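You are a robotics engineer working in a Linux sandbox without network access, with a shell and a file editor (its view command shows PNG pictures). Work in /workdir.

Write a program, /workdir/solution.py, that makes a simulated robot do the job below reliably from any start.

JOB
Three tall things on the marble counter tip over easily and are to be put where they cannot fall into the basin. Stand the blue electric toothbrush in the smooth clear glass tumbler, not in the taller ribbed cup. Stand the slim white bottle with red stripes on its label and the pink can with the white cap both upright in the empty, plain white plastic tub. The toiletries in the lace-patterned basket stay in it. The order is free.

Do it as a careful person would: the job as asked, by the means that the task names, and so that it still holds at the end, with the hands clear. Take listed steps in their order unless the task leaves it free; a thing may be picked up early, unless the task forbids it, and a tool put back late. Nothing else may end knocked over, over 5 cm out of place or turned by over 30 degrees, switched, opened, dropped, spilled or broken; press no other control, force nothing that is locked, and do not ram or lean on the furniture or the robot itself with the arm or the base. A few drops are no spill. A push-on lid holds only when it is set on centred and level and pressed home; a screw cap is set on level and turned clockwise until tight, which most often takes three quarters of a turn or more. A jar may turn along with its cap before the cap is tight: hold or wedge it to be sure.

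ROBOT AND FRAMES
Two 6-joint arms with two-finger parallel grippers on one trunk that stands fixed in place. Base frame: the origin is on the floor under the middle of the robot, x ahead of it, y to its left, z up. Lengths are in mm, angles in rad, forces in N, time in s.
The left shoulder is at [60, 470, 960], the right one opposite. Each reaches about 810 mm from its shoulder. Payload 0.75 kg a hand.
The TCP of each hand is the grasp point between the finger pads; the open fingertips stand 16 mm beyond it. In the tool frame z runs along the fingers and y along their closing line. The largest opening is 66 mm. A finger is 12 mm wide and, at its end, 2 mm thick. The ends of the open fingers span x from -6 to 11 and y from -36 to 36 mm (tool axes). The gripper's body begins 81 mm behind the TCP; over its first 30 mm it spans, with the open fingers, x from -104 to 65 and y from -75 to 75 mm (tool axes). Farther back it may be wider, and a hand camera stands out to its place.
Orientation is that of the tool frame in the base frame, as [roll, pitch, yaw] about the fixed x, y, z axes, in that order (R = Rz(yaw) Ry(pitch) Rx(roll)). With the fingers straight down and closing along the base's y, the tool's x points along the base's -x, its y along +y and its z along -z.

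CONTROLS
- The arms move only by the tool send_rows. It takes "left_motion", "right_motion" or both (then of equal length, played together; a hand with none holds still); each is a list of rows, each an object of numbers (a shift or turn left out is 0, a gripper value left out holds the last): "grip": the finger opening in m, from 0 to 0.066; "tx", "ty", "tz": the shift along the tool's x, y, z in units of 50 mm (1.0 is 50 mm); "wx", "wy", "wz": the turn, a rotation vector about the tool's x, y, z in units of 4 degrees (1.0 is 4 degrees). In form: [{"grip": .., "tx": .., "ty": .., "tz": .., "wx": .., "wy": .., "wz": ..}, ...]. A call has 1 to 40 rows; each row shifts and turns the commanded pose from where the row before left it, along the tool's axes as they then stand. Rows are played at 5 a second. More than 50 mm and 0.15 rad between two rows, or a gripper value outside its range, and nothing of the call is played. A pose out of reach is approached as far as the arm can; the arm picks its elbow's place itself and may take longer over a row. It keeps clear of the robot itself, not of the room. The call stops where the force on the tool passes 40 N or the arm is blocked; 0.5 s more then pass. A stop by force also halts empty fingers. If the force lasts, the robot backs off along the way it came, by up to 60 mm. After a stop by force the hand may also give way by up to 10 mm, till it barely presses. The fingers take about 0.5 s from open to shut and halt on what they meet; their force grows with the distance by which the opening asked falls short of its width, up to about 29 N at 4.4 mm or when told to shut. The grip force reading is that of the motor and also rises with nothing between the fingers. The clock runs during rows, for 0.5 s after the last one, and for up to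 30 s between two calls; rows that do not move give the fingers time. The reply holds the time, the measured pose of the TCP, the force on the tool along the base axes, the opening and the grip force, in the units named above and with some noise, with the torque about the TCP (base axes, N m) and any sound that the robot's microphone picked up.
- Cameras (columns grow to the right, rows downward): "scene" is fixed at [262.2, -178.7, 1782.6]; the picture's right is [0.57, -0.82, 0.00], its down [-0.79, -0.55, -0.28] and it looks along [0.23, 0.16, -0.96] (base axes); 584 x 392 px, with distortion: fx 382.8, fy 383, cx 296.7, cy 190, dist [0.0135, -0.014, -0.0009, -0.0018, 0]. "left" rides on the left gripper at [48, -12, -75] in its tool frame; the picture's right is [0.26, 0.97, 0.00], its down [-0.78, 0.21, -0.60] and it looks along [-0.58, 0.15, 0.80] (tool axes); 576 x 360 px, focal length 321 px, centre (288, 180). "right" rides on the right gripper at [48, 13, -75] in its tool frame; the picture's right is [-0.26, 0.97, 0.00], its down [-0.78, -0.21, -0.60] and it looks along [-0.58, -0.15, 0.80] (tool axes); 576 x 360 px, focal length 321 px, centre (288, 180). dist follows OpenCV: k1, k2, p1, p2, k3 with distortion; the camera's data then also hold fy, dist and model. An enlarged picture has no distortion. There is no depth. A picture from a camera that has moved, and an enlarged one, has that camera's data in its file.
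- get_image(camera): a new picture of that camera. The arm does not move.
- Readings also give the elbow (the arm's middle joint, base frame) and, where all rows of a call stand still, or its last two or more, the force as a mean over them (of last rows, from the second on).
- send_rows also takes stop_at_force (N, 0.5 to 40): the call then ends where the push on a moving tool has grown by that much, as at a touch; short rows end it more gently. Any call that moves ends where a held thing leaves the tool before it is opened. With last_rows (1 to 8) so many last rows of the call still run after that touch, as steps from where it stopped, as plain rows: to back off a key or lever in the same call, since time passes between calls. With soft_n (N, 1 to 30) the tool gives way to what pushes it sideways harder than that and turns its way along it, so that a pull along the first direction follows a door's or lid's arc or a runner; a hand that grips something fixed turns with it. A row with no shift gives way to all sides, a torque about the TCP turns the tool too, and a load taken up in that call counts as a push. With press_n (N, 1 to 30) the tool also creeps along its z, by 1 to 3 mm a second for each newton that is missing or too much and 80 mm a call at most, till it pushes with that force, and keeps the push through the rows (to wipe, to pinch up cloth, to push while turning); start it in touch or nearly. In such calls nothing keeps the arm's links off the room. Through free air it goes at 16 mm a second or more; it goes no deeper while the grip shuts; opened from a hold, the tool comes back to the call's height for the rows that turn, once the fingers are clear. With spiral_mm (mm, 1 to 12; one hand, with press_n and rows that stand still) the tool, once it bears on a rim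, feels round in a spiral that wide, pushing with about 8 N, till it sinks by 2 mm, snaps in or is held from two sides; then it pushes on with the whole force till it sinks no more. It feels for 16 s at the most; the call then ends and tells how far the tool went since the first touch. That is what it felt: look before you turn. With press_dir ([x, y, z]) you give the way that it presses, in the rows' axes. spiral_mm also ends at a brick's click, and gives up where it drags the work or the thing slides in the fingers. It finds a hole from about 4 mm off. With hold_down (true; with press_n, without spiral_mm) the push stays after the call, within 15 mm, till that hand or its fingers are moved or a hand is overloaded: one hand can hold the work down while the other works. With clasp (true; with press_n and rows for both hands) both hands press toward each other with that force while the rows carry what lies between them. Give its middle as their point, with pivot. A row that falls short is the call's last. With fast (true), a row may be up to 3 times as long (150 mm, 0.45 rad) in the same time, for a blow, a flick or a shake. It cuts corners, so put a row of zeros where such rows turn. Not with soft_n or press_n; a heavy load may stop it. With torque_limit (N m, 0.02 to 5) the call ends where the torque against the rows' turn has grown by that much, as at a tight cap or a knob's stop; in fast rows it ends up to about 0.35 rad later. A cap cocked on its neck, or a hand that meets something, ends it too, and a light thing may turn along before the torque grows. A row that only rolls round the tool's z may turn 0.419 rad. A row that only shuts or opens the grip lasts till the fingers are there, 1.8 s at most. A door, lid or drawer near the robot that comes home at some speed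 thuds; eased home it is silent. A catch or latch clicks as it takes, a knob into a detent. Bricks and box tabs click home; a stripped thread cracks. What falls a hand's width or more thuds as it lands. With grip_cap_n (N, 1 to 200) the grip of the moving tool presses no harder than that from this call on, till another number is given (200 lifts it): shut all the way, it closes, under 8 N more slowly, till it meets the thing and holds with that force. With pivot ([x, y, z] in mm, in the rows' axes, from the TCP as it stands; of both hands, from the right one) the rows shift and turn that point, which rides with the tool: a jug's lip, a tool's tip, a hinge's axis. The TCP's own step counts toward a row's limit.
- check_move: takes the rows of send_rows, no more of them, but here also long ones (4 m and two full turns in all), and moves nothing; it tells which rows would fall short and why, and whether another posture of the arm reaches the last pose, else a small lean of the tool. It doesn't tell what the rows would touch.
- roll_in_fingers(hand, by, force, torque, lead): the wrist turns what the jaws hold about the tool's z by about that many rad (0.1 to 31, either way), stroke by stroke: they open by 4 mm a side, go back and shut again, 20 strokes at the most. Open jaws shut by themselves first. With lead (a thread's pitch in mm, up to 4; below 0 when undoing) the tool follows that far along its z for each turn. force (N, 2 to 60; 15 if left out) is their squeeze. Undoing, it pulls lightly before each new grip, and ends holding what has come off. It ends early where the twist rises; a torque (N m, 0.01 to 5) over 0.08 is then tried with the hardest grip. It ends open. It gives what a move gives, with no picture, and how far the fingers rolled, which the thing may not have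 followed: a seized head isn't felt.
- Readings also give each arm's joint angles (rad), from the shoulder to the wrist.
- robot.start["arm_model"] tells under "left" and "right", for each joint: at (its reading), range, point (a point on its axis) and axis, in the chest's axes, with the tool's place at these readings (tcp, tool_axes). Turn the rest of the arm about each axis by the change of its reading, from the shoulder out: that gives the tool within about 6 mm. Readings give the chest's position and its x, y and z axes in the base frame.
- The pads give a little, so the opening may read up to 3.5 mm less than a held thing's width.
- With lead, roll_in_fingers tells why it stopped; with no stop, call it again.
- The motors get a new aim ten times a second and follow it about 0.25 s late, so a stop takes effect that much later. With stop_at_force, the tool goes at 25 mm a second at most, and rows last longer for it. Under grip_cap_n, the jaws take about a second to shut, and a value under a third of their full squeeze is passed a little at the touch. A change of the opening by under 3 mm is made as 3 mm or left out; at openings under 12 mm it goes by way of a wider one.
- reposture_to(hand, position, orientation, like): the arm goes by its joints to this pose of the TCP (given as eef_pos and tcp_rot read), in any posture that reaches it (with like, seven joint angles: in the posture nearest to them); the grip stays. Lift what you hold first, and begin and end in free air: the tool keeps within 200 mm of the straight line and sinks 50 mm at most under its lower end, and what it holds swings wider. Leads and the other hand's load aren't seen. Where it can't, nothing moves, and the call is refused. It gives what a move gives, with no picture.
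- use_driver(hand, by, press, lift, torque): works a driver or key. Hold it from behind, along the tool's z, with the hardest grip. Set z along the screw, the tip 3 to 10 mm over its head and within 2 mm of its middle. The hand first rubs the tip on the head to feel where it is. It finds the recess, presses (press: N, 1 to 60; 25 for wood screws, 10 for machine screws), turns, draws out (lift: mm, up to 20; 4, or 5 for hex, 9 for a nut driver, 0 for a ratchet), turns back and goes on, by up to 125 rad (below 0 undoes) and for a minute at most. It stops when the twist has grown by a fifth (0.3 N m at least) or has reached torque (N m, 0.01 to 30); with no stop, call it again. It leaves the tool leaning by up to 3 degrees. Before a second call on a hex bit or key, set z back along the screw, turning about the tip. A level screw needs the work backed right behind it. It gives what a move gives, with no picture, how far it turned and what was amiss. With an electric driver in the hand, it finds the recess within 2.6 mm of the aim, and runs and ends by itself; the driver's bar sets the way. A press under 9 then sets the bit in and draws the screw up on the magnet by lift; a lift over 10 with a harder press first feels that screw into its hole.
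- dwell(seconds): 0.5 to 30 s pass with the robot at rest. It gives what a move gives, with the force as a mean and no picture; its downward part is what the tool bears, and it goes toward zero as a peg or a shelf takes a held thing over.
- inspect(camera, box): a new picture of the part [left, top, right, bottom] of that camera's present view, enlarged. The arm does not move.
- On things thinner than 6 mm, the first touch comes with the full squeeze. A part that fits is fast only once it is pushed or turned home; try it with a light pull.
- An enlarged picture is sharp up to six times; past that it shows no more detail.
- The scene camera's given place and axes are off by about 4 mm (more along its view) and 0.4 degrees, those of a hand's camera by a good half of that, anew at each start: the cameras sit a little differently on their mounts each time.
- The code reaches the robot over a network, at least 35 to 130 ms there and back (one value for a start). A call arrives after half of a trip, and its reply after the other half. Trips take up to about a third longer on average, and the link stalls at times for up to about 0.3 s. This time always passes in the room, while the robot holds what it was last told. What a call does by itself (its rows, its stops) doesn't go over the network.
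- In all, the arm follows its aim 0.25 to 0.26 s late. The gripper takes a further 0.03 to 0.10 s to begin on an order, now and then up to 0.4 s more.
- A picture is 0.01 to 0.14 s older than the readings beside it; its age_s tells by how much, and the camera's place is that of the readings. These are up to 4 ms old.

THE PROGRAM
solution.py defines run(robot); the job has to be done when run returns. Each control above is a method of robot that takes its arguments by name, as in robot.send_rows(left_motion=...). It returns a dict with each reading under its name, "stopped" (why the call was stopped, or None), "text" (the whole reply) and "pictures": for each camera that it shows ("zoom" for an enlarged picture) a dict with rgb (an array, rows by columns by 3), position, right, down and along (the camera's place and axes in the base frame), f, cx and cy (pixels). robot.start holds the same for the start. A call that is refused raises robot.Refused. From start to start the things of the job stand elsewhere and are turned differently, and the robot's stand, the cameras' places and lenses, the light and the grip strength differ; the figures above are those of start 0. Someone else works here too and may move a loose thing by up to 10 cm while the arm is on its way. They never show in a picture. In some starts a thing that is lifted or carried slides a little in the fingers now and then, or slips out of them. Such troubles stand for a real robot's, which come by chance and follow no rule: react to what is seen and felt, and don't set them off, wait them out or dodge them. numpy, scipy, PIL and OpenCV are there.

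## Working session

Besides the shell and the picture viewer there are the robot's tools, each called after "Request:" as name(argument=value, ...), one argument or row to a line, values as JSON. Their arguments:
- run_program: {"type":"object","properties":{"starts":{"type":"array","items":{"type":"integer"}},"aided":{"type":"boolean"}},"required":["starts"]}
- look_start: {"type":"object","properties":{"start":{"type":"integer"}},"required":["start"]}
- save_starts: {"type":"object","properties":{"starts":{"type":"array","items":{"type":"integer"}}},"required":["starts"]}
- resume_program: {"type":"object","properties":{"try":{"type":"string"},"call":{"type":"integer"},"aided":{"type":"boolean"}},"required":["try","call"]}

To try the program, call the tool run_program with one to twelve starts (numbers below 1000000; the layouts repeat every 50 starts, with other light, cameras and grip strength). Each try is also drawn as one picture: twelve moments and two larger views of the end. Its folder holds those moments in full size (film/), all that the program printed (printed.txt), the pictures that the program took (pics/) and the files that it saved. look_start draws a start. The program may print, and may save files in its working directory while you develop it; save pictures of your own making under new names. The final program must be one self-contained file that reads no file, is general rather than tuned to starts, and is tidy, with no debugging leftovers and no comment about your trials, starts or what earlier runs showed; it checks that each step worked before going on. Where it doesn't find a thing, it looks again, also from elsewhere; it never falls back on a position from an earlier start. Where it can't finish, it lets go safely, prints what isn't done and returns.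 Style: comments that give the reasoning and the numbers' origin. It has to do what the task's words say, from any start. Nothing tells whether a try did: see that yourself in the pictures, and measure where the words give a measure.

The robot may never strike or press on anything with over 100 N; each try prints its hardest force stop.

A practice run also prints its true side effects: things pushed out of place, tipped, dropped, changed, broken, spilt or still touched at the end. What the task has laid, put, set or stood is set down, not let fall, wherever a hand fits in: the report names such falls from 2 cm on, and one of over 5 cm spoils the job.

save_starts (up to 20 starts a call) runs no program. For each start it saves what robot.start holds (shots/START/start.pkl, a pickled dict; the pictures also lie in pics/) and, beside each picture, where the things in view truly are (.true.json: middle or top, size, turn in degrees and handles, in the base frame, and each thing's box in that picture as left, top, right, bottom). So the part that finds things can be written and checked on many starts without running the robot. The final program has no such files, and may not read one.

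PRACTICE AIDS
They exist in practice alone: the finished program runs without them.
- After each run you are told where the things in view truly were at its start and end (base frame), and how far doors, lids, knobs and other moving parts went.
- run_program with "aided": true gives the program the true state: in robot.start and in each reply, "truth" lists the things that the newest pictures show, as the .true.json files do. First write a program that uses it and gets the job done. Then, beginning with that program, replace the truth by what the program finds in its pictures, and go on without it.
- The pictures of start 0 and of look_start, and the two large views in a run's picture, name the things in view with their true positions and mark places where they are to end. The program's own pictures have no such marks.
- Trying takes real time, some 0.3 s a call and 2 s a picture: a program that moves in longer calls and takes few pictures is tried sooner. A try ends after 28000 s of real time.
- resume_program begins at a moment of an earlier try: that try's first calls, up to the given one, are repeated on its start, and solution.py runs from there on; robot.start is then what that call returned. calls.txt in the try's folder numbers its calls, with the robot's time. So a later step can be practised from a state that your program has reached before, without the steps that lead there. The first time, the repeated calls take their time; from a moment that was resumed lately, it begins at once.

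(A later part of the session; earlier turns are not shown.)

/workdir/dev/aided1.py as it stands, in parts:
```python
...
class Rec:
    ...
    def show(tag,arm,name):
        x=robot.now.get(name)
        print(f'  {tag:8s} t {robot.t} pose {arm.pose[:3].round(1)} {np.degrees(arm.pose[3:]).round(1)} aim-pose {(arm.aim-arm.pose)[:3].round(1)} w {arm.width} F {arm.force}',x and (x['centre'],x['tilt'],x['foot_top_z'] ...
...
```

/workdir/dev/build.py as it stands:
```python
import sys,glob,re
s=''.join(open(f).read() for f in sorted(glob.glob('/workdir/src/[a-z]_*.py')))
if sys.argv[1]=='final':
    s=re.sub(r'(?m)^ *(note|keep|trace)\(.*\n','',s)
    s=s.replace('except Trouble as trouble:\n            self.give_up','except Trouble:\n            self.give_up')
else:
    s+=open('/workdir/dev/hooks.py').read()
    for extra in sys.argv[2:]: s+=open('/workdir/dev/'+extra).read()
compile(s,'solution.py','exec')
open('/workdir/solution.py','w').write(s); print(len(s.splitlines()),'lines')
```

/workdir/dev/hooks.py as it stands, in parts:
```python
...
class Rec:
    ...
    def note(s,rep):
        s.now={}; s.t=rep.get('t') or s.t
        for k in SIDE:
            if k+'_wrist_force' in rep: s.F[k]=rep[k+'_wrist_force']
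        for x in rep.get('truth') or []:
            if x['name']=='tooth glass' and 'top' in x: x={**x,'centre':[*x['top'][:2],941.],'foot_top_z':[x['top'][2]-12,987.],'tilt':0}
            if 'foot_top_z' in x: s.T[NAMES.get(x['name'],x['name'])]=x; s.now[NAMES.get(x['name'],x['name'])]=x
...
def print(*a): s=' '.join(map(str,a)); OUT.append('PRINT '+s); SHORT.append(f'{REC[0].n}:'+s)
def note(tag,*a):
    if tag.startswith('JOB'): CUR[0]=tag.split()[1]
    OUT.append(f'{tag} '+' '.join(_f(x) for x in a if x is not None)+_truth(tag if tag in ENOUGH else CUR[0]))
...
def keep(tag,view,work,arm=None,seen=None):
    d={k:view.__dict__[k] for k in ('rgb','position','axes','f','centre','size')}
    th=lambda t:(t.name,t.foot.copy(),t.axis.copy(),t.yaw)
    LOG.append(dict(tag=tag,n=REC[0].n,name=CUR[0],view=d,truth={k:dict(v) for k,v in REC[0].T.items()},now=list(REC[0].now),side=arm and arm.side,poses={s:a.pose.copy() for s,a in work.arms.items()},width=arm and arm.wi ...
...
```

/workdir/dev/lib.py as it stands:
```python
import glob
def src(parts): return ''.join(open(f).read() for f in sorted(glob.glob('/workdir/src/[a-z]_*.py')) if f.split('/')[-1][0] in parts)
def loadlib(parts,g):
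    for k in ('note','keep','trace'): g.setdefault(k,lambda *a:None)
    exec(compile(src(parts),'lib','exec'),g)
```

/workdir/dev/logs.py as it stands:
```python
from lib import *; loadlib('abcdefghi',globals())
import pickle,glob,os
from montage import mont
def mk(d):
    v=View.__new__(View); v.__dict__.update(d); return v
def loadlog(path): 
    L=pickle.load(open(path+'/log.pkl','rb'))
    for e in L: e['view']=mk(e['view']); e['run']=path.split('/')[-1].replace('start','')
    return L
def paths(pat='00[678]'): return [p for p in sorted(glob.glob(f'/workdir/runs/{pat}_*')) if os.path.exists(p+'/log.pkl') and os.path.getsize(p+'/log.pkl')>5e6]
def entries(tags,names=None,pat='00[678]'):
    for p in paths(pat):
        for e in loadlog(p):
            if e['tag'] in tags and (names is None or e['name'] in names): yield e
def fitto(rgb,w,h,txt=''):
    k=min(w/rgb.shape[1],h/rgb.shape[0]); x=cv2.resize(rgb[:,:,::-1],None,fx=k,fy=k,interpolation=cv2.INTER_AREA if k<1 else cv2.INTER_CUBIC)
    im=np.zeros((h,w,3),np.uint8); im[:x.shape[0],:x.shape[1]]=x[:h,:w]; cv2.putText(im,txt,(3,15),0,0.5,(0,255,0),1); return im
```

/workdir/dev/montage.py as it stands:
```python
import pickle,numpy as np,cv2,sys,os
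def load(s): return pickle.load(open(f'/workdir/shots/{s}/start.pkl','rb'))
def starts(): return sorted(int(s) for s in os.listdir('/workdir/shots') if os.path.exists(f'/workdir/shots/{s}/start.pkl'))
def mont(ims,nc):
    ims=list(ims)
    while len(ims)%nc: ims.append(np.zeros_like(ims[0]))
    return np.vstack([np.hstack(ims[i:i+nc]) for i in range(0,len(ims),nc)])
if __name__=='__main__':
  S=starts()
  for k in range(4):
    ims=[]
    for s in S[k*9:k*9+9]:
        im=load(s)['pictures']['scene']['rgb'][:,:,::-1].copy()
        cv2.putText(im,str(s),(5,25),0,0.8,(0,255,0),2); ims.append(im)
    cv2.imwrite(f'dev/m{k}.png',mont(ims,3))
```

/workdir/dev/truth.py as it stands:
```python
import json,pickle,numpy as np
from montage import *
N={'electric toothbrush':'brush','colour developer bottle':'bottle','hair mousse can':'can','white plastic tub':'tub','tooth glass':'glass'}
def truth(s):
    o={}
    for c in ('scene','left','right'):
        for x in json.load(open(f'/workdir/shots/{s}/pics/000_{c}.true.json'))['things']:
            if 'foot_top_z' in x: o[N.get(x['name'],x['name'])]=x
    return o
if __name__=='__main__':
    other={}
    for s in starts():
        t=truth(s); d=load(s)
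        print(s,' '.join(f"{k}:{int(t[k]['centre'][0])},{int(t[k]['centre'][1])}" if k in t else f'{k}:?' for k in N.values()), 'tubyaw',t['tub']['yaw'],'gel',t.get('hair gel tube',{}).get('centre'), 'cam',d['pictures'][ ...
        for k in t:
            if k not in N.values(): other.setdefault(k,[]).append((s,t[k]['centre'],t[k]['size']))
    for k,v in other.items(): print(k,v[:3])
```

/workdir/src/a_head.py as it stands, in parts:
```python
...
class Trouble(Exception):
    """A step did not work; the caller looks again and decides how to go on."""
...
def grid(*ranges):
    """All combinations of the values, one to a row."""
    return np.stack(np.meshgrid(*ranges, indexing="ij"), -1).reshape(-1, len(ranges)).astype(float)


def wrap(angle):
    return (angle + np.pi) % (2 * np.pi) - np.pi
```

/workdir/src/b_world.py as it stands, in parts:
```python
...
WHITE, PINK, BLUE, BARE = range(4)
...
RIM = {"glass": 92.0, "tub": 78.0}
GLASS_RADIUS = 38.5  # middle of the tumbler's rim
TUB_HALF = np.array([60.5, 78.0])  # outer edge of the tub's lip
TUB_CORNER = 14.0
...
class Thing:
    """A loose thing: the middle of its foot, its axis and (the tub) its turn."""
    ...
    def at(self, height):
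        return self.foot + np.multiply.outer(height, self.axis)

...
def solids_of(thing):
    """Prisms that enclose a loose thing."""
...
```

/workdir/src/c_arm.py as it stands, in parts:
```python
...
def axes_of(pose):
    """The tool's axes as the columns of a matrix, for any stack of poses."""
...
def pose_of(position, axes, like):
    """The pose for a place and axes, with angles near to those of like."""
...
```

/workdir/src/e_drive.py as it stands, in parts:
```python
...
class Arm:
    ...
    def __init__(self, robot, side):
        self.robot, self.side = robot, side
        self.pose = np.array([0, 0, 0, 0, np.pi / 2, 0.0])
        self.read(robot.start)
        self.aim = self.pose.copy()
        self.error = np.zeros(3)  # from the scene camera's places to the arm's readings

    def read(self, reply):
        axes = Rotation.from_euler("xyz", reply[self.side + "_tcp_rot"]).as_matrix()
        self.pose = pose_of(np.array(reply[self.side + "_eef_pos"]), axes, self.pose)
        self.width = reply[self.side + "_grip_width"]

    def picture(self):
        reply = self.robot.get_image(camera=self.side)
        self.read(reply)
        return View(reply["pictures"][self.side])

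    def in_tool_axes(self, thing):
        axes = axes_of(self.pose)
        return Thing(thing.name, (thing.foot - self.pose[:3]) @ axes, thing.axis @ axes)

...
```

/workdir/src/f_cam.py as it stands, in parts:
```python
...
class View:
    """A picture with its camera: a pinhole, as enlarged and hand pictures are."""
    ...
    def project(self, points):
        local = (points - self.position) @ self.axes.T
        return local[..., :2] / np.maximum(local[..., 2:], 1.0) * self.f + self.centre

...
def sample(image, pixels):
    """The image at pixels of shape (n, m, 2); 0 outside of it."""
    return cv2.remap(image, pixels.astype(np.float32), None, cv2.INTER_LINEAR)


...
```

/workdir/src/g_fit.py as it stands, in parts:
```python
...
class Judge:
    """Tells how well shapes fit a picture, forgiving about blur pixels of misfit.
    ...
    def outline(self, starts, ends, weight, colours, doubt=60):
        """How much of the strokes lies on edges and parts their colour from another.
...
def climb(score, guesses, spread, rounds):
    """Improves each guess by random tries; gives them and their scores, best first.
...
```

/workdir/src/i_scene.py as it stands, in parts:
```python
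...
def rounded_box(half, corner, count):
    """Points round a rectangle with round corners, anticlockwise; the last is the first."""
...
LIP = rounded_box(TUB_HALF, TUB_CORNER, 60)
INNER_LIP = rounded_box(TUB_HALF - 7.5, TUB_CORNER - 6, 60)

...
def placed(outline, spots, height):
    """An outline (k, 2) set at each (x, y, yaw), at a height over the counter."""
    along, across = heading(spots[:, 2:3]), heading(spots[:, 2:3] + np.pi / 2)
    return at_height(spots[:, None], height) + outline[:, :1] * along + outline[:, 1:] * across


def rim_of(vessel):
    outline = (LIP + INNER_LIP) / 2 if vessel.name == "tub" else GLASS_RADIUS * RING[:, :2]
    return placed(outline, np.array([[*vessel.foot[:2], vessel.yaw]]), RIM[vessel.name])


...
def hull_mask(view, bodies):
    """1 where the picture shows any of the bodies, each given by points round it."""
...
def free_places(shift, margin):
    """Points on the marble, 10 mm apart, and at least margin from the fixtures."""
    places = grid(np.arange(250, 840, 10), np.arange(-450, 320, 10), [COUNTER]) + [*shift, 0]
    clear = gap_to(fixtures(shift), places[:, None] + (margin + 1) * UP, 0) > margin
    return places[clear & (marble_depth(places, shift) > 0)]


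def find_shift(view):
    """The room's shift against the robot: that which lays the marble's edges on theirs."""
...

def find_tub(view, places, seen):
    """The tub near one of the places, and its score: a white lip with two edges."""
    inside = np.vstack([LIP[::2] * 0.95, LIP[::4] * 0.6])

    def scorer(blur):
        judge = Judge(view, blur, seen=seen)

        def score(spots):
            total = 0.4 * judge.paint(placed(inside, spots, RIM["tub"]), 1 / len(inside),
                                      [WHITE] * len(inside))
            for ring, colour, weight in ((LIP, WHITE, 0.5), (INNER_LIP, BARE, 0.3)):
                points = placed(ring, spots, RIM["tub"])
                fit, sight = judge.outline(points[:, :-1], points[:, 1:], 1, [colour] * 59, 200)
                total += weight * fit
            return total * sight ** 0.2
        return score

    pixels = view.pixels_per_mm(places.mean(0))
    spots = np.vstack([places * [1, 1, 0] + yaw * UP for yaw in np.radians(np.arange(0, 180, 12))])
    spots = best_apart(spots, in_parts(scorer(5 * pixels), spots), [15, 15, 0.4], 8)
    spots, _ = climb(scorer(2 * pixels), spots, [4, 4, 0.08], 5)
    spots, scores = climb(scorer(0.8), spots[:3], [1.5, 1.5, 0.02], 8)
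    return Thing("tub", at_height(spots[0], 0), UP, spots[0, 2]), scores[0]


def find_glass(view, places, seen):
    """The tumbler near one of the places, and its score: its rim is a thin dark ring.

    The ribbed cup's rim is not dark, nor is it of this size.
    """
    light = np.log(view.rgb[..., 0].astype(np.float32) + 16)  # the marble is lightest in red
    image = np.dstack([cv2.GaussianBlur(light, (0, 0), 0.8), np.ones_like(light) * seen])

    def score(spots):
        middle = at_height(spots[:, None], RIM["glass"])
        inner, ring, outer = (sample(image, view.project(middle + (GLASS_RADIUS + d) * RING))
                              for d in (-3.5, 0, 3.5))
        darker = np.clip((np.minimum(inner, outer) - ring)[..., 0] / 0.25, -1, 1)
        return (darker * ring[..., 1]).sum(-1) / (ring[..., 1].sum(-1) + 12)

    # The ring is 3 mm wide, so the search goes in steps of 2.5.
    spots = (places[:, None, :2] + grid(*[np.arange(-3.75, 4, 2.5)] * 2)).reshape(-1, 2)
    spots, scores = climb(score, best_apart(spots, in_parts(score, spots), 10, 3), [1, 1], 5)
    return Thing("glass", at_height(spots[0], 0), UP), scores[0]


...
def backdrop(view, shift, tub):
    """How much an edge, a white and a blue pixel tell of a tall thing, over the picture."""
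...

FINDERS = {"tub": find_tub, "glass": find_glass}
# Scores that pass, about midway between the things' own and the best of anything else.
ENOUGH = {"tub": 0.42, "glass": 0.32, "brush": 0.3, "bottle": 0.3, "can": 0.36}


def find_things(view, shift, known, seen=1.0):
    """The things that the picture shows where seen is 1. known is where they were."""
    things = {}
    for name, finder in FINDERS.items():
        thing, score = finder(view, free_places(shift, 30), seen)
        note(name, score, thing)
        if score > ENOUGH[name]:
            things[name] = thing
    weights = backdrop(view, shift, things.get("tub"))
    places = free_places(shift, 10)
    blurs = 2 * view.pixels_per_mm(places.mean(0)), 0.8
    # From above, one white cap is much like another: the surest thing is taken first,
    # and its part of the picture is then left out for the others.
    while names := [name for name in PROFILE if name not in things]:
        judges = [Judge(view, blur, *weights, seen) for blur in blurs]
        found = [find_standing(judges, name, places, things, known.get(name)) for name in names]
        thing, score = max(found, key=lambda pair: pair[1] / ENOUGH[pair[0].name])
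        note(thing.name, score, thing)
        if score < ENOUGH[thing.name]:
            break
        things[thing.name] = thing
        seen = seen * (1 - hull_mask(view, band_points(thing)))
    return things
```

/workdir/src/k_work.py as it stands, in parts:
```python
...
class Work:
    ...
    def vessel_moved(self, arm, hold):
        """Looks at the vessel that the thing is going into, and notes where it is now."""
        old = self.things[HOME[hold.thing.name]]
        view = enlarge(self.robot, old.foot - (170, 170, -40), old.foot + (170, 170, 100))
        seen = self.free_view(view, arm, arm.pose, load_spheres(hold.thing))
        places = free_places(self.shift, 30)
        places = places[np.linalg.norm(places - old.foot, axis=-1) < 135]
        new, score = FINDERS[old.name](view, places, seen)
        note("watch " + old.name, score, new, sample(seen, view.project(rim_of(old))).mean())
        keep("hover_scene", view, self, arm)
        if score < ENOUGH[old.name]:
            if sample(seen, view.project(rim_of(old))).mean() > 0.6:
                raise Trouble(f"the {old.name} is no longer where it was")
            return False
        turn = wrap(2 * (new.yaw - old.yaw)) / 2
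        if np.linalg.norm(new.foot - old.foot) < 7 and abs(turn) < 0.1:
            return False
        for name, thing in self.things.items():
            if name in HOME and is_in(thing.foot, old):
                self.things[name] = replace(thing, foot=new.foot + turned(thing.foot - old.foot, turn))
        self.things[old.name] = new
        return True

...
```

View /tmp/show.png

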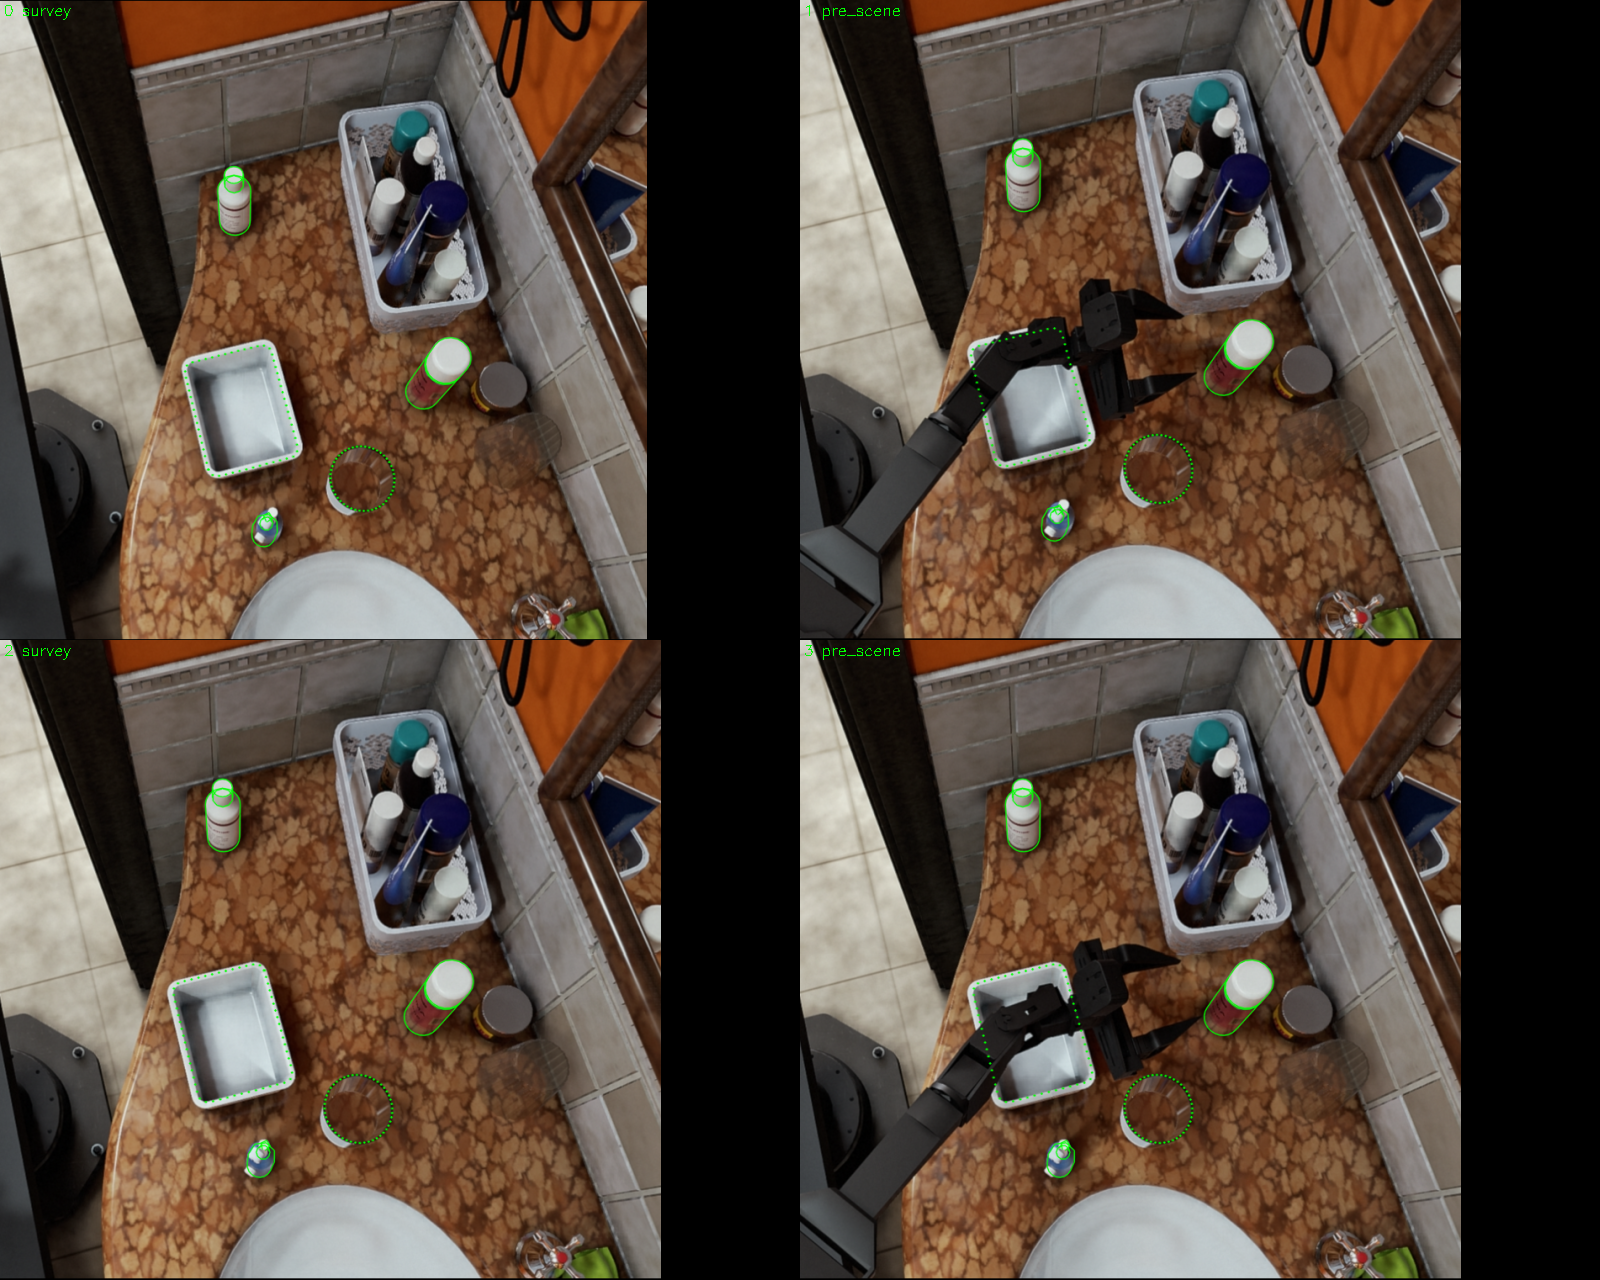

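```bash
cd /workdir/dev; cat > /tmp/z.py <<'E'
import sys; sys.path.insert(0,'/workdir/dev')
from logs import *
L=loadlog('/workdir/runs/009_start10')+loadlog('/workdir/runs/009_start0')[:1]+loadlog('/workdir/runs/009_start3')[:1]; ims=[]
for e in (L[0],L[2],L[4],L[5]):
    v=e['view']; t=Thing(*e['things']['tub']); c=v.project(t.at(78)).astype(int); k=3
    im=cv2.resize(v.rgb[c[1]-120:c[1]+120,c[0]-120:c[0]+120],None,fx=k,fy=k,interpolation=cv2.INTER_CUBIC)
    for ring,col in((LIP,(0,255,0)),(INNER_LIP,(255,0,0))):
        for p in v.project(placed(ring,np.array([[*t.foot[:2],t.yaw]]),78))[0]:
            cv2.circle(im,tuple(((p-c+120+.5)*k*8).astype(int)),12,col,-1,cv2.LINE_AA,3)
    ims.append(im[:,:,::-1])
cv2.imwrite('/tmp/show.png',mont(ims,2))
E
python /tmp/z.py
```

```text
(no output)
```

View /tmp/show.png

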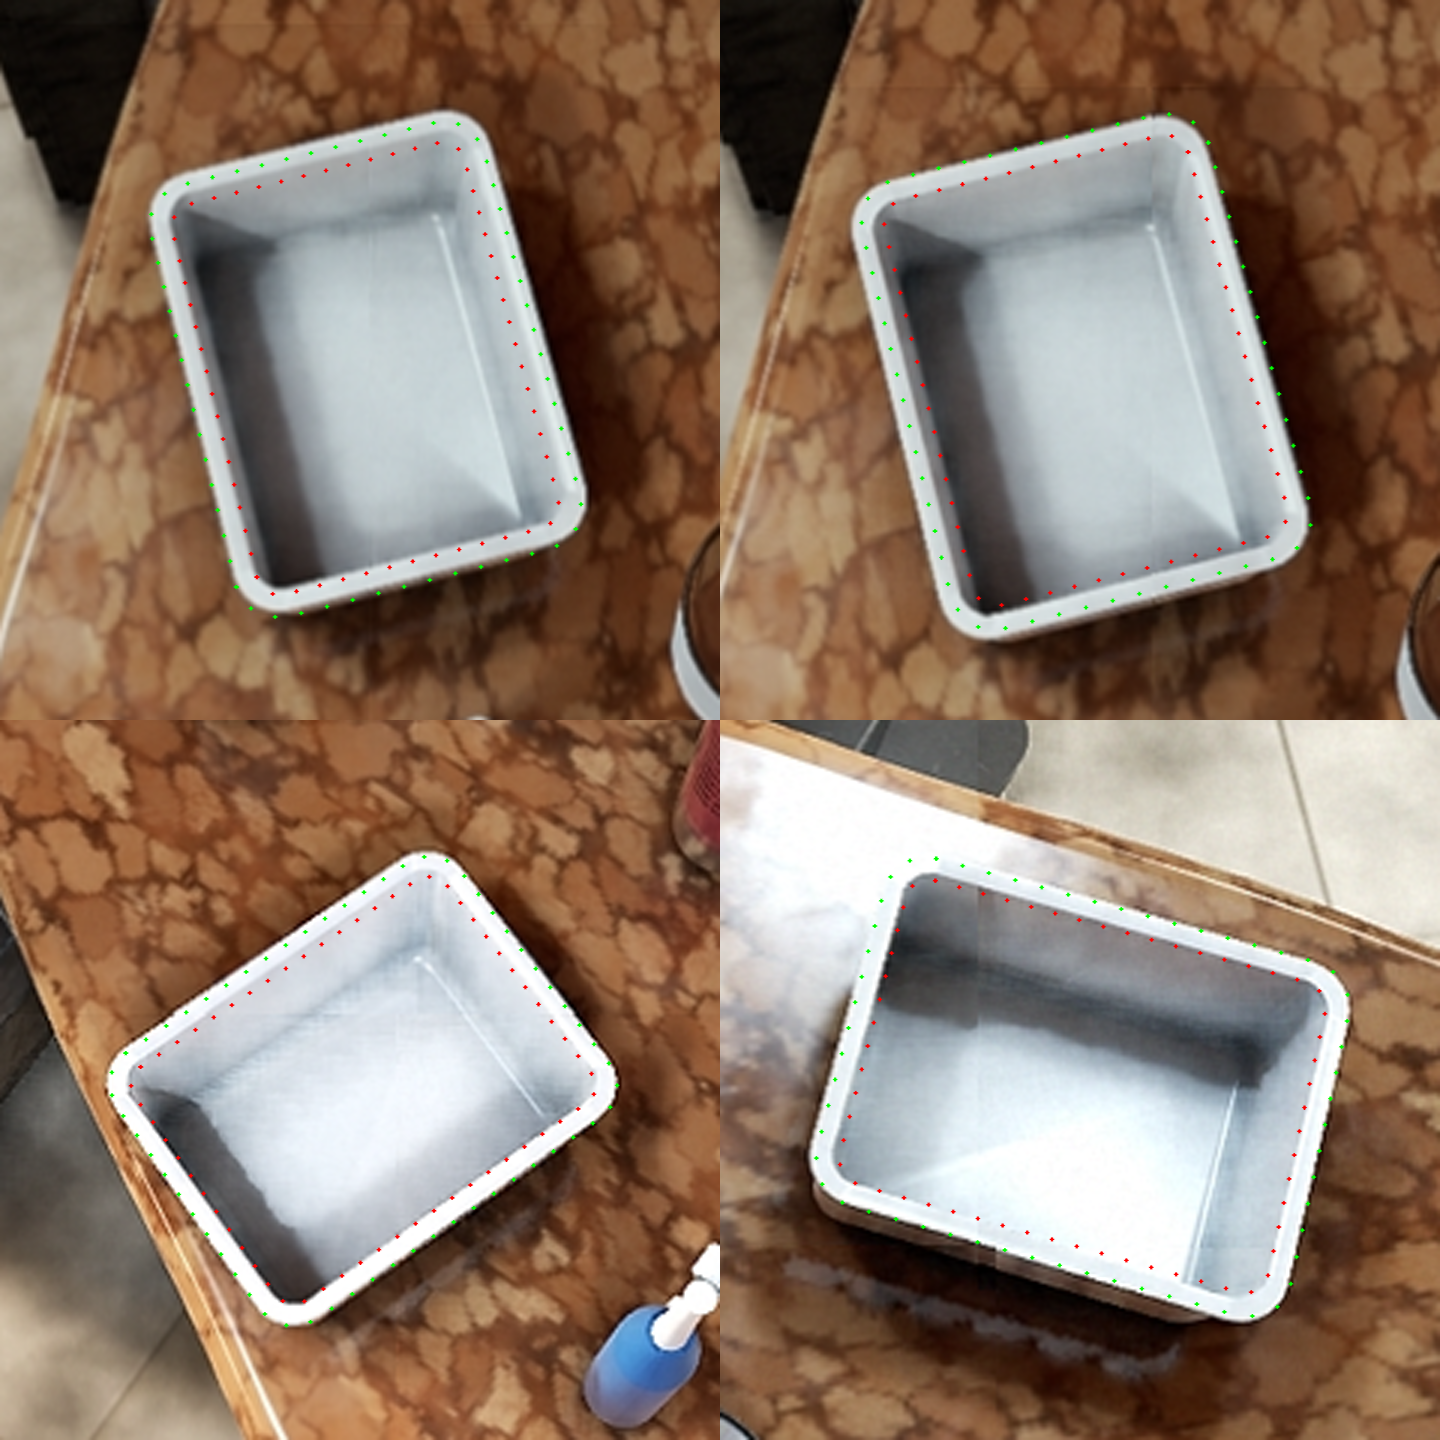

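```bash
cd /workdir/dev; cat cache_scene.py; cat t3.py; cat > /tmp/z.py <<'E'
import sys; sys.path.insert(0,'/workdir/dev')
from logs import *
from truth import *
print({tuple(truth(s)['white plastic tub'].get('size',())) for s in starts()} if 'white plastic tub' in truth(0) else {tuple(truth(s)['tub'].get('size',())) for s in starts()})
S=pickle.load(open('/tmp/scene.pkl','rb')); done=set()
for e in S:
    if e['tag']!='survey' or e['run'] in done: continue
    done.add(e['run']); v=e['view'] if isinstance(e['view'],View) else mk(e['view']); T=e['truth']['tub']
    t,_=find_tub(v,grid([-10,0,10],[-10,0,10],[0])+[*T['centre'][:2],895],1.0)
    def sc(blur):
        j=Judge(v,blur)
        def score(g):
            out=[]
            P=np.array([placed(rounded_box(TUB_HALF+x[3:5],TUB_CORNER,60),x[None,:3],78)[0] for x in g]); Q=np.array([placed(rounded_box(TUB_HALF+x[3:5]-x[5],TUB_CORNER-6,60),x[None,:3],78)[0] for x in g])
            return .5*j.outline(P[:,:-1],P[:,1:],1,[WHITE]*59,200)[0]+.3*j.outline(Q[:,:-1],Q[:,1:],1,[BARE]*59,200)[0]
        return score
    g=np.array([[*t.foot[:2],t.yaw,0.5,0.5,6.5]]); g,_=climb(sc(2),g,[2,2,.02,1,1,.5],6); g,s=climb(sc(.8),g,[1,1,.01,.5,.5,.5],8)
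    print(e['run'],(g[0,:2]-T['centre'][:2]).round(1),(t.foot[:2]-T['centre'][:2]).round(1),g[0,3:].round(1),s.round(2),v.position.round())
E
python /tmp/z.py
```

```text
from logs import *
import sys
E=[dict(e,view={k:e['view'].__dict__[k] for k in('rgb','position','axes','f','centre','size')}) for e in entries(['survey','pre_scene','hover_scene'])]
pickle.dump(E,open('/tmp/scene.pkl','wb')); print(len(E))
from logs import *
import time,sys,logs
from multiprocessing import Pool
E=[e for e in pickle.load(open('/tmp/scene.pkl','rb')) if e['tag']=='survey']
for a in sys.argv[1:]: exec(a,logs.__dict__)
cv2.setNumThreads(1)
R={}
for e in E: R.setdefault(e['run'],[]).append(e)
def one(r):
    out=[]; known={}; rng=np.random.default_rng(0)
    for i,e in enumerate(R[r]):
        v=mk(e['view']); t0=time.time(); N={}
        logs.note=lambda n,s,t: N.update({n:(s,t)})
        if i==0: sh=find_shift(v)
        T={n:np.array(e['truth'][n]['centre'][:2]) for n in ENOUGH}
        if i: known={n:Thing(n,np.array([*(T[n]+off+rng.normal(0,4,2)),895]),UP) for n in PROFILE}
        th=find_things(v,sh,known); off=(N['tub'][1].foot[:2]-T['tub']+N['glass'][1].foot[:2]-T['glass'])/2
        for n in ENOUGH:
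            out.append((n,i>0,n in PROFILE and e['truth'][n]['foot_top_z'][0]>897,N[n][0] if n in N else 0,np.hypot(*(N[n][1].foot[:2]-T[n]-off)) if n in N else 99,f'{r}/{i}',time.time()-t0))
    return out
S={}
for out in Pool(2).map(one,R):
    for o in out: S.setdefault(o[:3],[]).append(o[3:])
for k,L in sorted(S.items()):
    A=np.array([l[:2] for l in L])
    print(k,'score mean %.2f low'%A[:,0].mean(),[(L[i][2],round(float(A[i,0]),2)) for i in np.argsort(A[:,0])[:3]],'err rms %.1f'%np.sqrt((A[:,1]**2).mean()),[(L[i][2],round(float(A[i,1]))) for i in np.argsort(-A[:,1])[:3]])
print(L[0][3])
{(115.0, 150.0, 78.0)}
006_0 [ 1.4 -1.7] [ 0.7 -2.4] [1.4 1.  7.4] [0.5] [ 262. -179. 1783.]
007_1 [-3.1 -1.9] [-2.4 -0.2] [1.5 1.3 7.2] [0.42] [ 513. -508. 2008.]
007_18 [ 3.5 -5. ] [ 4.9 -1.7] [3.1 1.7 6.9] [0.39] [ 538. -612. 1574.]
007_3 [ 5.  -9.6] [ 2.7 -7.2] [4.  0.7 6.7] [0.37] [ 665. -282. 2000.]
007_4 [-4.   0.6] [0.1 0.2] [2.5 2.7 7.3] [0.37] [ 706.  153. 1803.]
007_5 [-10.3   7.7] [-8.2 10.7] [2.3 2.9 7.5] [0.38] [ 626. -537. 1974.]
007_6 [-6.3 -5. ] [-5.5  0.6] [5.2 1.8 7.4] [0.48] [ 208. -163. 2023.]
008_10 [-2.3 -4.2] [-4.  -6.5] [1.8 2.  7.5] [0.53] [ 406. -393. 2054.]
008_11 [7.3 2.2] [8.6 0. ] [1.8 1.8 7.3] [0.47] [ 558. -335. 2036.]
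008_12 [4.8 4.3] [6.4 1.8] [2.  2.  7.3] [0.51] [ 146.   -3. 1786.]
008_13 [-9.4 -6.6] [-11.   -4.8] [1.8 1.7 7.5] [0.47] [ 321. -216. 1982.]
008_14 [-4.9  0.7] [-1.1  0.5] [4.2 0.9 6.9] [0.46] [ 260. -122. 1782.]
008_15 [-2.7  5.6] [-3.   8.1] [1.6 1.7 6.8] [0.44] [ 154. -355. 1982.]
008_17 [ 4.1 -0.6] [ 6.2 -0.3] [1.5 1.4 7. ] [0.36] [ 690. -514. 1958.]
008_2 [-2.3  0.7] [-0.8  2.6] [1.6 1.6 7. ] [0.36] [ 614. -440. 1960.]
008_7 [ 7.  -4.6] [ 8.8 -0.9] [3.6 1.9 7.5] [0.39] [ 236. -245. 1987.]
008_8 [-1.2  0.1] [-2.4  3.1] [2.1 2.3 7.3] [0.47] [ 425. -321. 2044.]
008_9 [-8.5  3.1] [-7.4  5.3] [1.4 1.9 7.2] [0.4] [ 160. -885. 1760.]
```

```bash
cd /workdir; cat > dev/ed.py <<'E'
class F:
    def __init__(s,p): s.p='/workdir/src/'+p; s.s=open(s.p).read()
    def __enter__(s): return s
    def __exit__(s,t,*a):
        if t is None: open(s.p,'w').write(s.s)
    def rep(s,a,b):
        assert s.s.count(a)==1,(s.s.count(a),a)
        s.s=s.s.replace(a,b)
    def between(s,a,b,new):
        i=s.s.index(a); j=s.s.index(b,i); s.s=s.s[:i]+new+s.s[j:]
E
cd dev; python - <<'E'
from ed import F
with F('b_world.py') as f:
    f.rep('TUB_HALF = np.array([60.5, 78.0])','TUB_HALF = np.array([62.2, 79.6])')
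with F('i_scene.py') as f:
    f.rep('TUB_HALF - 7.5','TUB_HALF - 7.2')
    f.rep('def find_tub(view, places, seen):','def find_tub(view, shift, places, seen):')
    f.rep('''    inside = np.vstack([LIP[::2] * 0.95, LIP[::4] * 0.6])
''','''    inside = np.vstack([LIP[::2] * 0.95, LIP[::4] * 0.6])
    weights = backdrop(view, shift, None)
''')
    f.rep('judge = Judge(view, blur, seen=seen)','judge = Judge(view, blur, *weights, seen)')
    f.rep('def find_glass(view, places, seen):','def find_glass(view, places, seen):')
    f.between('FINDERS = {','    weights = backdrop(view, shift, things.get','''# Scores that pass, about midway between the things' own and the best of anything else.
ENOUGH = {"tub": 0.42, "glass": 0.32, "brush": 0.3, "bottle": 0.3, "can": 0.36}


def find_vessel(view, shift, name, last, seen):
    """A vessel, or None. If the place where it last stood is hidden, it is still there."""
    places = free_places(shift, 30)
    hidden = last and np.mean(seen) < 1 and sample(seen, view.project(rim_of(last))).mean() < 0.6
    if hidden:
        places = places[np.linalg.norm(places - last.foot, axis=-1) < 135]  # 10 cm and some
    if name == "tub":
        thing, score = find_tub(view, shift, places, seen)
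    else:
        thing, score = find_glass(view, places, seen)
    note(name, score, thing, hidden)
    return thing if score > ENOUGH[name] else last if hidden else None


def find_things(view, shift, known, seen=1.0):
    """The things that the picture shows where seen is 1. known is where they were."""
    things = {name: vessel for name in RIM
              if (vessel := find_vessel(view, shift, name, known.get(name), seen))}
''')
with F('k_work.py') as f:
    f.between('''        places = free_places(self.shift, 30)
        places = places[np.linalg.norm(places - old.foot''','        turn = wrap(2 *','''        new = find_vessel(view, self.shift, old.name, old, seen)
        keep("hover_scene", view, self, arm)
        if new is None:
            raise Trouble(f"the {old.name} is no longer where it was")
''')
with F('e_drive.py') as f:
    f.rep('''        self.error = np.zeros(3)  # from the scene camera's places to the arm's readings
''','''        self.error = np.zeros(3)  # from the scene camera's places to the arm's readings
        camera, axes = View(robot.start["pictures"][side]), axes_of(self.pose)
        self.mount = (camera.position - self.pose[:3]) @ axes, camera.axes @ axes
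''')
    f.between('''        reply = self.robot.get_image''','    def in_tool_axes','''        """A picture by the hand's camera, whose place also tells where the tool has settled."""
        view = View(self.robot.get_image(camera=self.side)["pictures"][self.side])
        axes = view.axes.T @ self.mount[1]
        self.pose = pose_of(view.position - axes @ self.mount[0], axes, self.pose)
        return view

''')
E
cat > t4.py <<'E'
from logs import *
import logs
from multiprocessing import Pool
cv2.setNumThreads(1)
E=[e for e in pickle.load(open('/tmp/scene.pkl','rb')) if e['tag']=='survey']
def one(e):
    v=mk(e['view']); sh=find_shift(v); T=e['truth']['tub']; P=free_places(sh,30)
    t,s=find_tub(v,sh,P,1.0); g,_=find_glass(v,P,1.0)
    m=1-hull_mask(v,map(prism_points,solids_of(t)))
    f,s2=find_tub(v,sh,P,m)
    off=g.foot[:2]-e['truth']['glass']['centre'][:2]
    return e['run'],round(s,2),round(s2,2),(t.foot[:2]-T['centre'][:2]-off).round(1),round(float(np.degrees(wrap(2*(t.yaw-np.radians(T['yaw'])))/2)),1),f.foot[:2].round()
R={}
for r in Pool(2).map(one,E): R.setdefault(r[0],[]).append(r[1:])
for k,L in R.items(): print(k,*[f'| {a} {b} {c} {d}' for a,b,c,d,f in L],L[0][-1])
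E
time python t4.py
```

```text
006_0 | 0.84 0.17 [ 2.8 -1.1] 0.4 | 0.85 0.22 [ 2.5 -1.1] 0.4 | 0.84 0.21 [ 1.6 -1. ] 0.4 | 0.84 0.2 [ 2.2 -1.1] 0.4 [423. -49.]
007_1 | 0.78 0.39 [-0.3 -0.6] 0.1 | 0.77 0.39 [-0.4 -0.6] 0.3 | 0.75 0.39 [-0.4 -0.6] 0.2 | 0.75 0.37 [-0.4 -0.6] 0.3 [ 350. -271.]
007_18 | 0.69 0.26 [0.2 1.5] -0.4 | 0.67 0.25 [0.1 1.5] -0.5 | 0.67 0.25 [0.1 1.4] -0.5 | 0.62 0.26 [0.1 1.5] -0.5 | 0.64 0.25 [-0.1  1.5] -0.5 [610.  72.]
007_3 | 0.68 0.42 [ 0.7 -1.3] -0.1 | 0.69 0.42 [ 0.4 -1.4] -0.2 | 0.67 0.42 [-0.1 -0.6] -0.4 | 0.67 0.42 [ 0.1 -1.5] -0.5 [ 429. -100.]
007_4 | 0.66 0.33 [0.4 0.8] -0.3 | 0.66 0.36 [0.2 0.9] -0.4 | 0.69 0.37 [0.3 0.9] -0.4 | 0.69 0.38 [0.2 0.9] -0.3 [563. 154.]
007_5 | 0.65 0.47 [-1.4  3. ] 0.1 | 0.65 0.47 [-1.3  2.3] -0.2 | 0.65 0.47 [-1.4  2.6] -0.0 | 0.65 0.47 [-1.2  2.4] 0.0 [ 364. -211.]
007_6 | 0.8 0.27 [ 0.3 -0. ] -0.1 | 0.82 0.27 [ 0.1 -0. ] -0.2 | 0.82 0.27 [ 0.1 -0.2] -0.1 | 0.82 0.27 [ 0.7 -0.1] -0.2 | 0.82 0.27 [-0.3 -0.1] -0.2 [413.  43.]
008_10 | 0.89 0.3 [-0.6 -1. ] 0.4 | 0.9 0.3 [-0.5 -1. ] 0.4 | 0.9 0.3 [-0.7 -0.9] 0.4 | 0.89 0.21 [-0.7 -1.1] 0.4 [495. 165.]
008_11 | 0.83 0.39 [0.6 0.3] 0.4 | 0.84 0.4 [0.6 0.3] 0.4 | 0.84 0.4 [0.7 0.5] 0.3 | 0.84 0.39 [0.5 0.7] 0.3 [ 421. -145.]
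008_12 | 0.85 0.23 [-0.2  0.3] 0.1 | 0.86 0.2 [-0.1 -0.2] 0.0 | 0.82 0.24 [-0.3 -0.2] 0.0 | 0.83 0.24 [-0.3 -0.3] 0.1 [ 470. -302.]
008_13 | 0.83 0.21 [1.1 1.1] -0.6 | 0.82 0.2 [0.9 0.6] -0.6 | 0.83 0.2 [0.9 0.8] -0.6 | 0.84 0.2 [0.9 0.7] -0.5 [ 357. -108.]
008_14 | 0.76 0.21 [ 1.6 -0.9] -0.0 | 0.77 0.2 [ 1.6 -0.7] 0.1 | 0.74 0.19 [ 1.9 -1. ] 0.2 | 0.74 0.19 [ 1.9 -1. ] 0.3 [462. 168.]
008_15 | 0.8 0.27 [-0.  -0.2] 0.1 | 0.8 0.27 [-0.6 -0.5] 0.0 | 0.79 0.2 [-0.5 -0.4] 0.1 | 0.81 0.2 [-0.5 -0.3] 0.1 [566. 259.]
008_17 | 0.69 0.44 [-1.   0.7] -0.2 | 0.69 0.46 [-0.4  0.3] -0.3 | 0.63 0.46 [-0.4  0.4] -0.2 | 0.61 0.46 [-0.4  0.5] -0.2 [ 413. -186.]
008_2 | 0.7 0.45 [0. 1.] -0.2 | 0.71 0.45 [-0.3  0.8] -0.2 | 0.72 0.45 [-0.3  0.8] -0.2 | 0.67 0.45 [-0.6  1. ] -0.1 [ 372. -206.]
008_7 | 0.74 0.24 [2.5 0.9] 0.0 | 0.74 0.24 [2.2 1.5] 0.1 | 0.76 0.19 [2.1 1.8] -1.0 | 0.76 0.19 [2.3 1.7] 0.1 [639.  70.]
008_8 | 0.81 0.21 [1.1 2.8] -0.6 | 0.78 0.21 [1.5 2.9] -0.2 | 0.78 0.21 [1.2 2.5] -0.3 | 0.78 0.24 [1.2 2.4] -0.2 | 0.77 0.19 [1.3 2.5] -0.2 [516. 226.]
008_9 | 0.76 0.22 [ 0.4 -0.7] 0.8 | 0.74 0.22 [ 0.4 -0.6] 0.8 | 0.74 0.21 [ 0.4 -0.7] 0.9 | 0.68 0.22 [ 0.6 -0.6] 0.6 | 0.69 0.22 [ 0.8 -0.2] 0.7 [503. 282.]
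real	1m33.939s
user	2m55.434s
sys	0m3.001s
```

```bash
cd /workdir; sed -i 's/ENOUGH = {"tub": 0.42/ENOUGH = {"tub": 0.52/' src/i_scene.py; python dev/build.py dev
```

```text
1664 lines
```

Request:
run_program(
  starts=[0,1,3,10],
  aided=true,
)

```text
start 0: the program ran to its end; ended at 200 s after 144 calls; force stops 0; side effects: none; picture: runs/010_start0/film.png
truly, at the start (base frame, mm): electric toothbrush middle [409.0, -196.0, 1002.0], turned 86.0 degrees; tooth glass top [593.0, -194.0, 907.0], turned 0.0 degrees; colour developer bottle middle [572.0, 104.0, 966.0], turned 161.0 degrees; white plastic tub top [436.0, -54.0, 899.0], turned -110.0 degrees; hair mousse can middle [630.0, -105.0, 985.0], turned 41.0 degrees; electric toothbrush head middle [421.0, -197.0, 1103.0], turned to -0.0 degrees (shut 0.0, open 360.0); white plastic tub middle [436.0, -54.0, 934.0], turned -110.0 degrees; tooth glass middle [593.0, -194.0, 941.0], turned 0.0 degrees; hair gel tube middle [712.0, 64.0, 1015.0], turned -135.0 degrees; deodorant stick middle [714.0, 143.0, 985.0], turned -110.0 degrees
truly, at the end (base frame, mm): electric toothbrush middle [588.0, -195.0, 1014.0], turned 71.0 degrees; colour developer bottle middle [468.0, -48.0, 970.0], turned 132.0 degrees; hair mousse can middle [408.0, -60.0, 989.0], turned 25.0 degrees; white plastic tub middle [436.0, -54.0, 934.0], turned -110.0 degrees
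truly, parts that move: electric toothbrush head turns from 0 (shut) to 360 (open) degrees: -0 at the start, -0 to -0 on the way, 0 at the end; electric toothbrush button slides from 0 (shut) to 4 (open) mm: -0 at the start, -0 to -0 on the way, -0 at the end; basin hot tap turns from 0 (shut) to 180 (open) degrees: 0 at the start, 0 to 0 on the way, 0 at the end; basin plug slides from 0 (shut) to 8 (open) mm: 8 at the start, 8 to 8 on the way, 8 at the end; basin plug rod slides from 0 (shut) to 20 (open) mm: -0 at the start, -0 to -0 on the way, -0 at the end
cpu 59

start 1: the program ran to its end; ended at 217 s after 147 calls; force stops 0; side effects: none; picture: runs/010_start1/film.png
truly, at the start (base frame, mm): electric toothbrush middle [427.0, -193.0, 1002.0], turned -39.0 degrees; tooth glass top [554.0, -197.0, 907.0], turned -71.0 degrees; colour developer bottle middle [537.0, 179.0, 966.0], turned -51.0 degrees; white plastic tub top [475.0, -22.0, 899.0], turned -72.0 degrees; hair mousse can middle [680.0, -154.0, 985.0], turned 167.0 degrees; white plastic tub middle [475.0, -22.0, 934.0], turned -72.0 degrees; electric toothbrush head middle [419.0, -203.0, 1103.0], turned to -0.0 degrees (shut 0.0, open 360.0); electric toothbrush button middle [415.0, -208.0, 985.0], slid to -0.0 (shut 0.0, open 4.0); tooth glass middle [554.0, -197.0, 941.0], turned -71.0 degrees; hair gel tube middle [712.0, 64.0, 1015.0], turned -135.0 degrees
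truly, at the end (base frame, mm): electric toothbrush middle [553.0, -198.0, 1014.0], turned -47.0 degrees; colour developer bottle middle [504.0, -1.0, 970.0], turned -75.0 degrees; white plastic tub top [475.0, -22.0, 899.0], turned -72.0 degrees; hair mousse can middle [451.0, -41.0, 989.0], turned 168.0 degrees; electric toothbrush head middle [544.0, -207.0, 1115.0], turned to 0.0 degrees (shut 0.0, open 360.0); electric toothbrush button middle [539.0, -212.0, 997.0], slid to -0.0 (shut 0.0, open 4.0); white plastic tub middle [475.0, -22.0, 934.0], turned -72.0 degrees
truly, parts that move: electric toothbrush head turns from 0 (shut) to 360 (open) degrees: -0 at the start, -0 to -0 on the way, 0 at the end; electric toothbrush button slides from 0 (shut) to 4 (open) mm: -0 at the start, -0 to -0 on the way, -0 at the end; basin hot tap turns from 0 (shut) to 180 (open) degrees: 0 at the start, 0 to 0 on the way, 0 at the end; basin plug rod slides from 0 (shut) to 20 (open) mm: -0 at the start, -0 to -0 on the way, -0 at the end
cpu 60

start 3: the program ran to its end; ended at 206 s after 143 calls; force stops 0; side effects: none; picture: runs/010_start3/film.png
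truly, at the start (base frame, mm): electric toothbrush middle [501.0, -188.0, 1002.0], turned 62.0 degrees; tooth glass top [594.0, -190.0, 907.0], turned 47.0 degrees; colour developer bottle middle [603.0, 161.0, 966.0], turned -61.0 degrees; white plastic tub top [479.0, -26.0, 899.0], turned -27.0 degrees; hair mousse can middle [650.0, -74.0, 985.0], turned 89.0 degrees; white plastic tub middle [479.0, -26.0, 934.0], turned -27.0 degrees; washing machine half load key middle [181.0, -779.0, 768.0], slid to -0.0 (shut 0.0, open 4.0); electric toothbrush head middle [512.0, -194.0, 1103.0], turned to -0.0 degrees (shut 0.0, open 360.0); hair gel tube middle [712.0, 64.0, 1015.0], turned -135.0 degrees; tooth glass middle [594.0, -190.0, 941.0], turned 47.0 degrees; deodorant stick middle [714.0, 143.0, 985.0], turned -110.0 degrees
truly, at the end (base frame, mm): electric toothbrush middle [598.0, -188.0, 1014.0], turned 61.0 degrees; colour developer bottle middle [478.0, 8.0, 970.0], turned -123.0 degrees; hair mousse can middle [481.0, -62.0, 989.0], turned 80.0 degrees
truly, parts that move: washing machine half load key slides from 0 (shut) to 4 (open) mm: -0 at the start, -0 to -0 on the way, -0 at the end; electric toothbrush head turns from 0 (shut) to 360 (open) degrees: -0 at the start, -0 to -0 on the way, 0 at the end; electric toothbrush button slides from 0 (shut) to 4 (open) mm: -0 at the start, -0 to -0 on the way, -0 at the end; basin hot tap turns from 0 (shut) to 180 (open) degrees: 0 at the start, 0 to 0 on the way, 0 at the end; basin plug slides from 0 (shut) to 8 (open) mm: 8 at the start, 8 to 8 on the way, 8 at the end; basin plug rod slides from 0 (shut) to 20 (open) mm: -0 at the start, -0 to -0 on the way, -0 at the end
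cpu 58

start 10: the program ran to its end; ended at 210 s after 143 calls; force stops 0; side effects: none; picture: runs/010_start10/film.png
truly, at the start (base frame, mm): electric toothbrush middle [464.0, -299.0, 1002.0], turned -52.0 degrees; tooth glass top [586.0, -276.0, 907.0], turned 0.0 degrees; colour developer bottle middle [536.0, 133.0, 966.0], turned -48.0 degrees; white plastic tub top [469.0, -150.0, 899.0], turned -1.0 degrees; hair mousse can middle [715.0, -178.0, 985.0], turned -105.0 degrees; white plastic tub middle [469.0, -150.0, 934.0], turned -1.0 degrees; washing machine power key middle [222.0, -879.0, 768.0], slid to -0.0 (shut 0.0, open 4.0); electric toothbrush head middle [455.0, -306.0, 1103.0], turned to -0.0 degrees (shut 0.0, open 360.0); electric toothbrush button middle [449.0, -311.0, 985.0], slid to -0.0 (shut 0.0, open 4.0); deodorant stick middle [714.0, 43.0, 985.0], turned -110.0 degrees; hair gel tube middle [712.0, -36.0, 1015.0], turned -135.0 degrees
truly, at the end (base frame, mm): electric toothbrush middle [585.0, -275.0, 1014.0], turned -53.0 degrees; tooth glass top [586.0, -276.0, 907.0], turned 0.0 degrees; colour developer bottle middle [463.0, -119.0, 970.0], turned -108.0 degrees; hair mousse can middle [479.0, -185.0, 989.0], turned -101.0 degrees; white plastic tub middle [469.0, -150.0, 934.0], turned -1.0 degrees
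truly, parts that move: washing machine power key slides from 0 (shut) to 4 (open) mm: -0 at the start, -0 to -0 on the way, -0 at the end; electric toothbrush head turns from 0 (shut) to 360 (open) degrees: -0 at the start, -0 to -0 on the way, -0 at the end; electric toothbrush button slides from 0 (shut) to 4 (open) mm: -0 at the start, -0 to -0 on the way, -0 at the end; basin hot tap turns from 0 (shut) to 180 (open) degrees: 0 at the start, 0 to 0 on the way, 0 at the end
cpu 60
```

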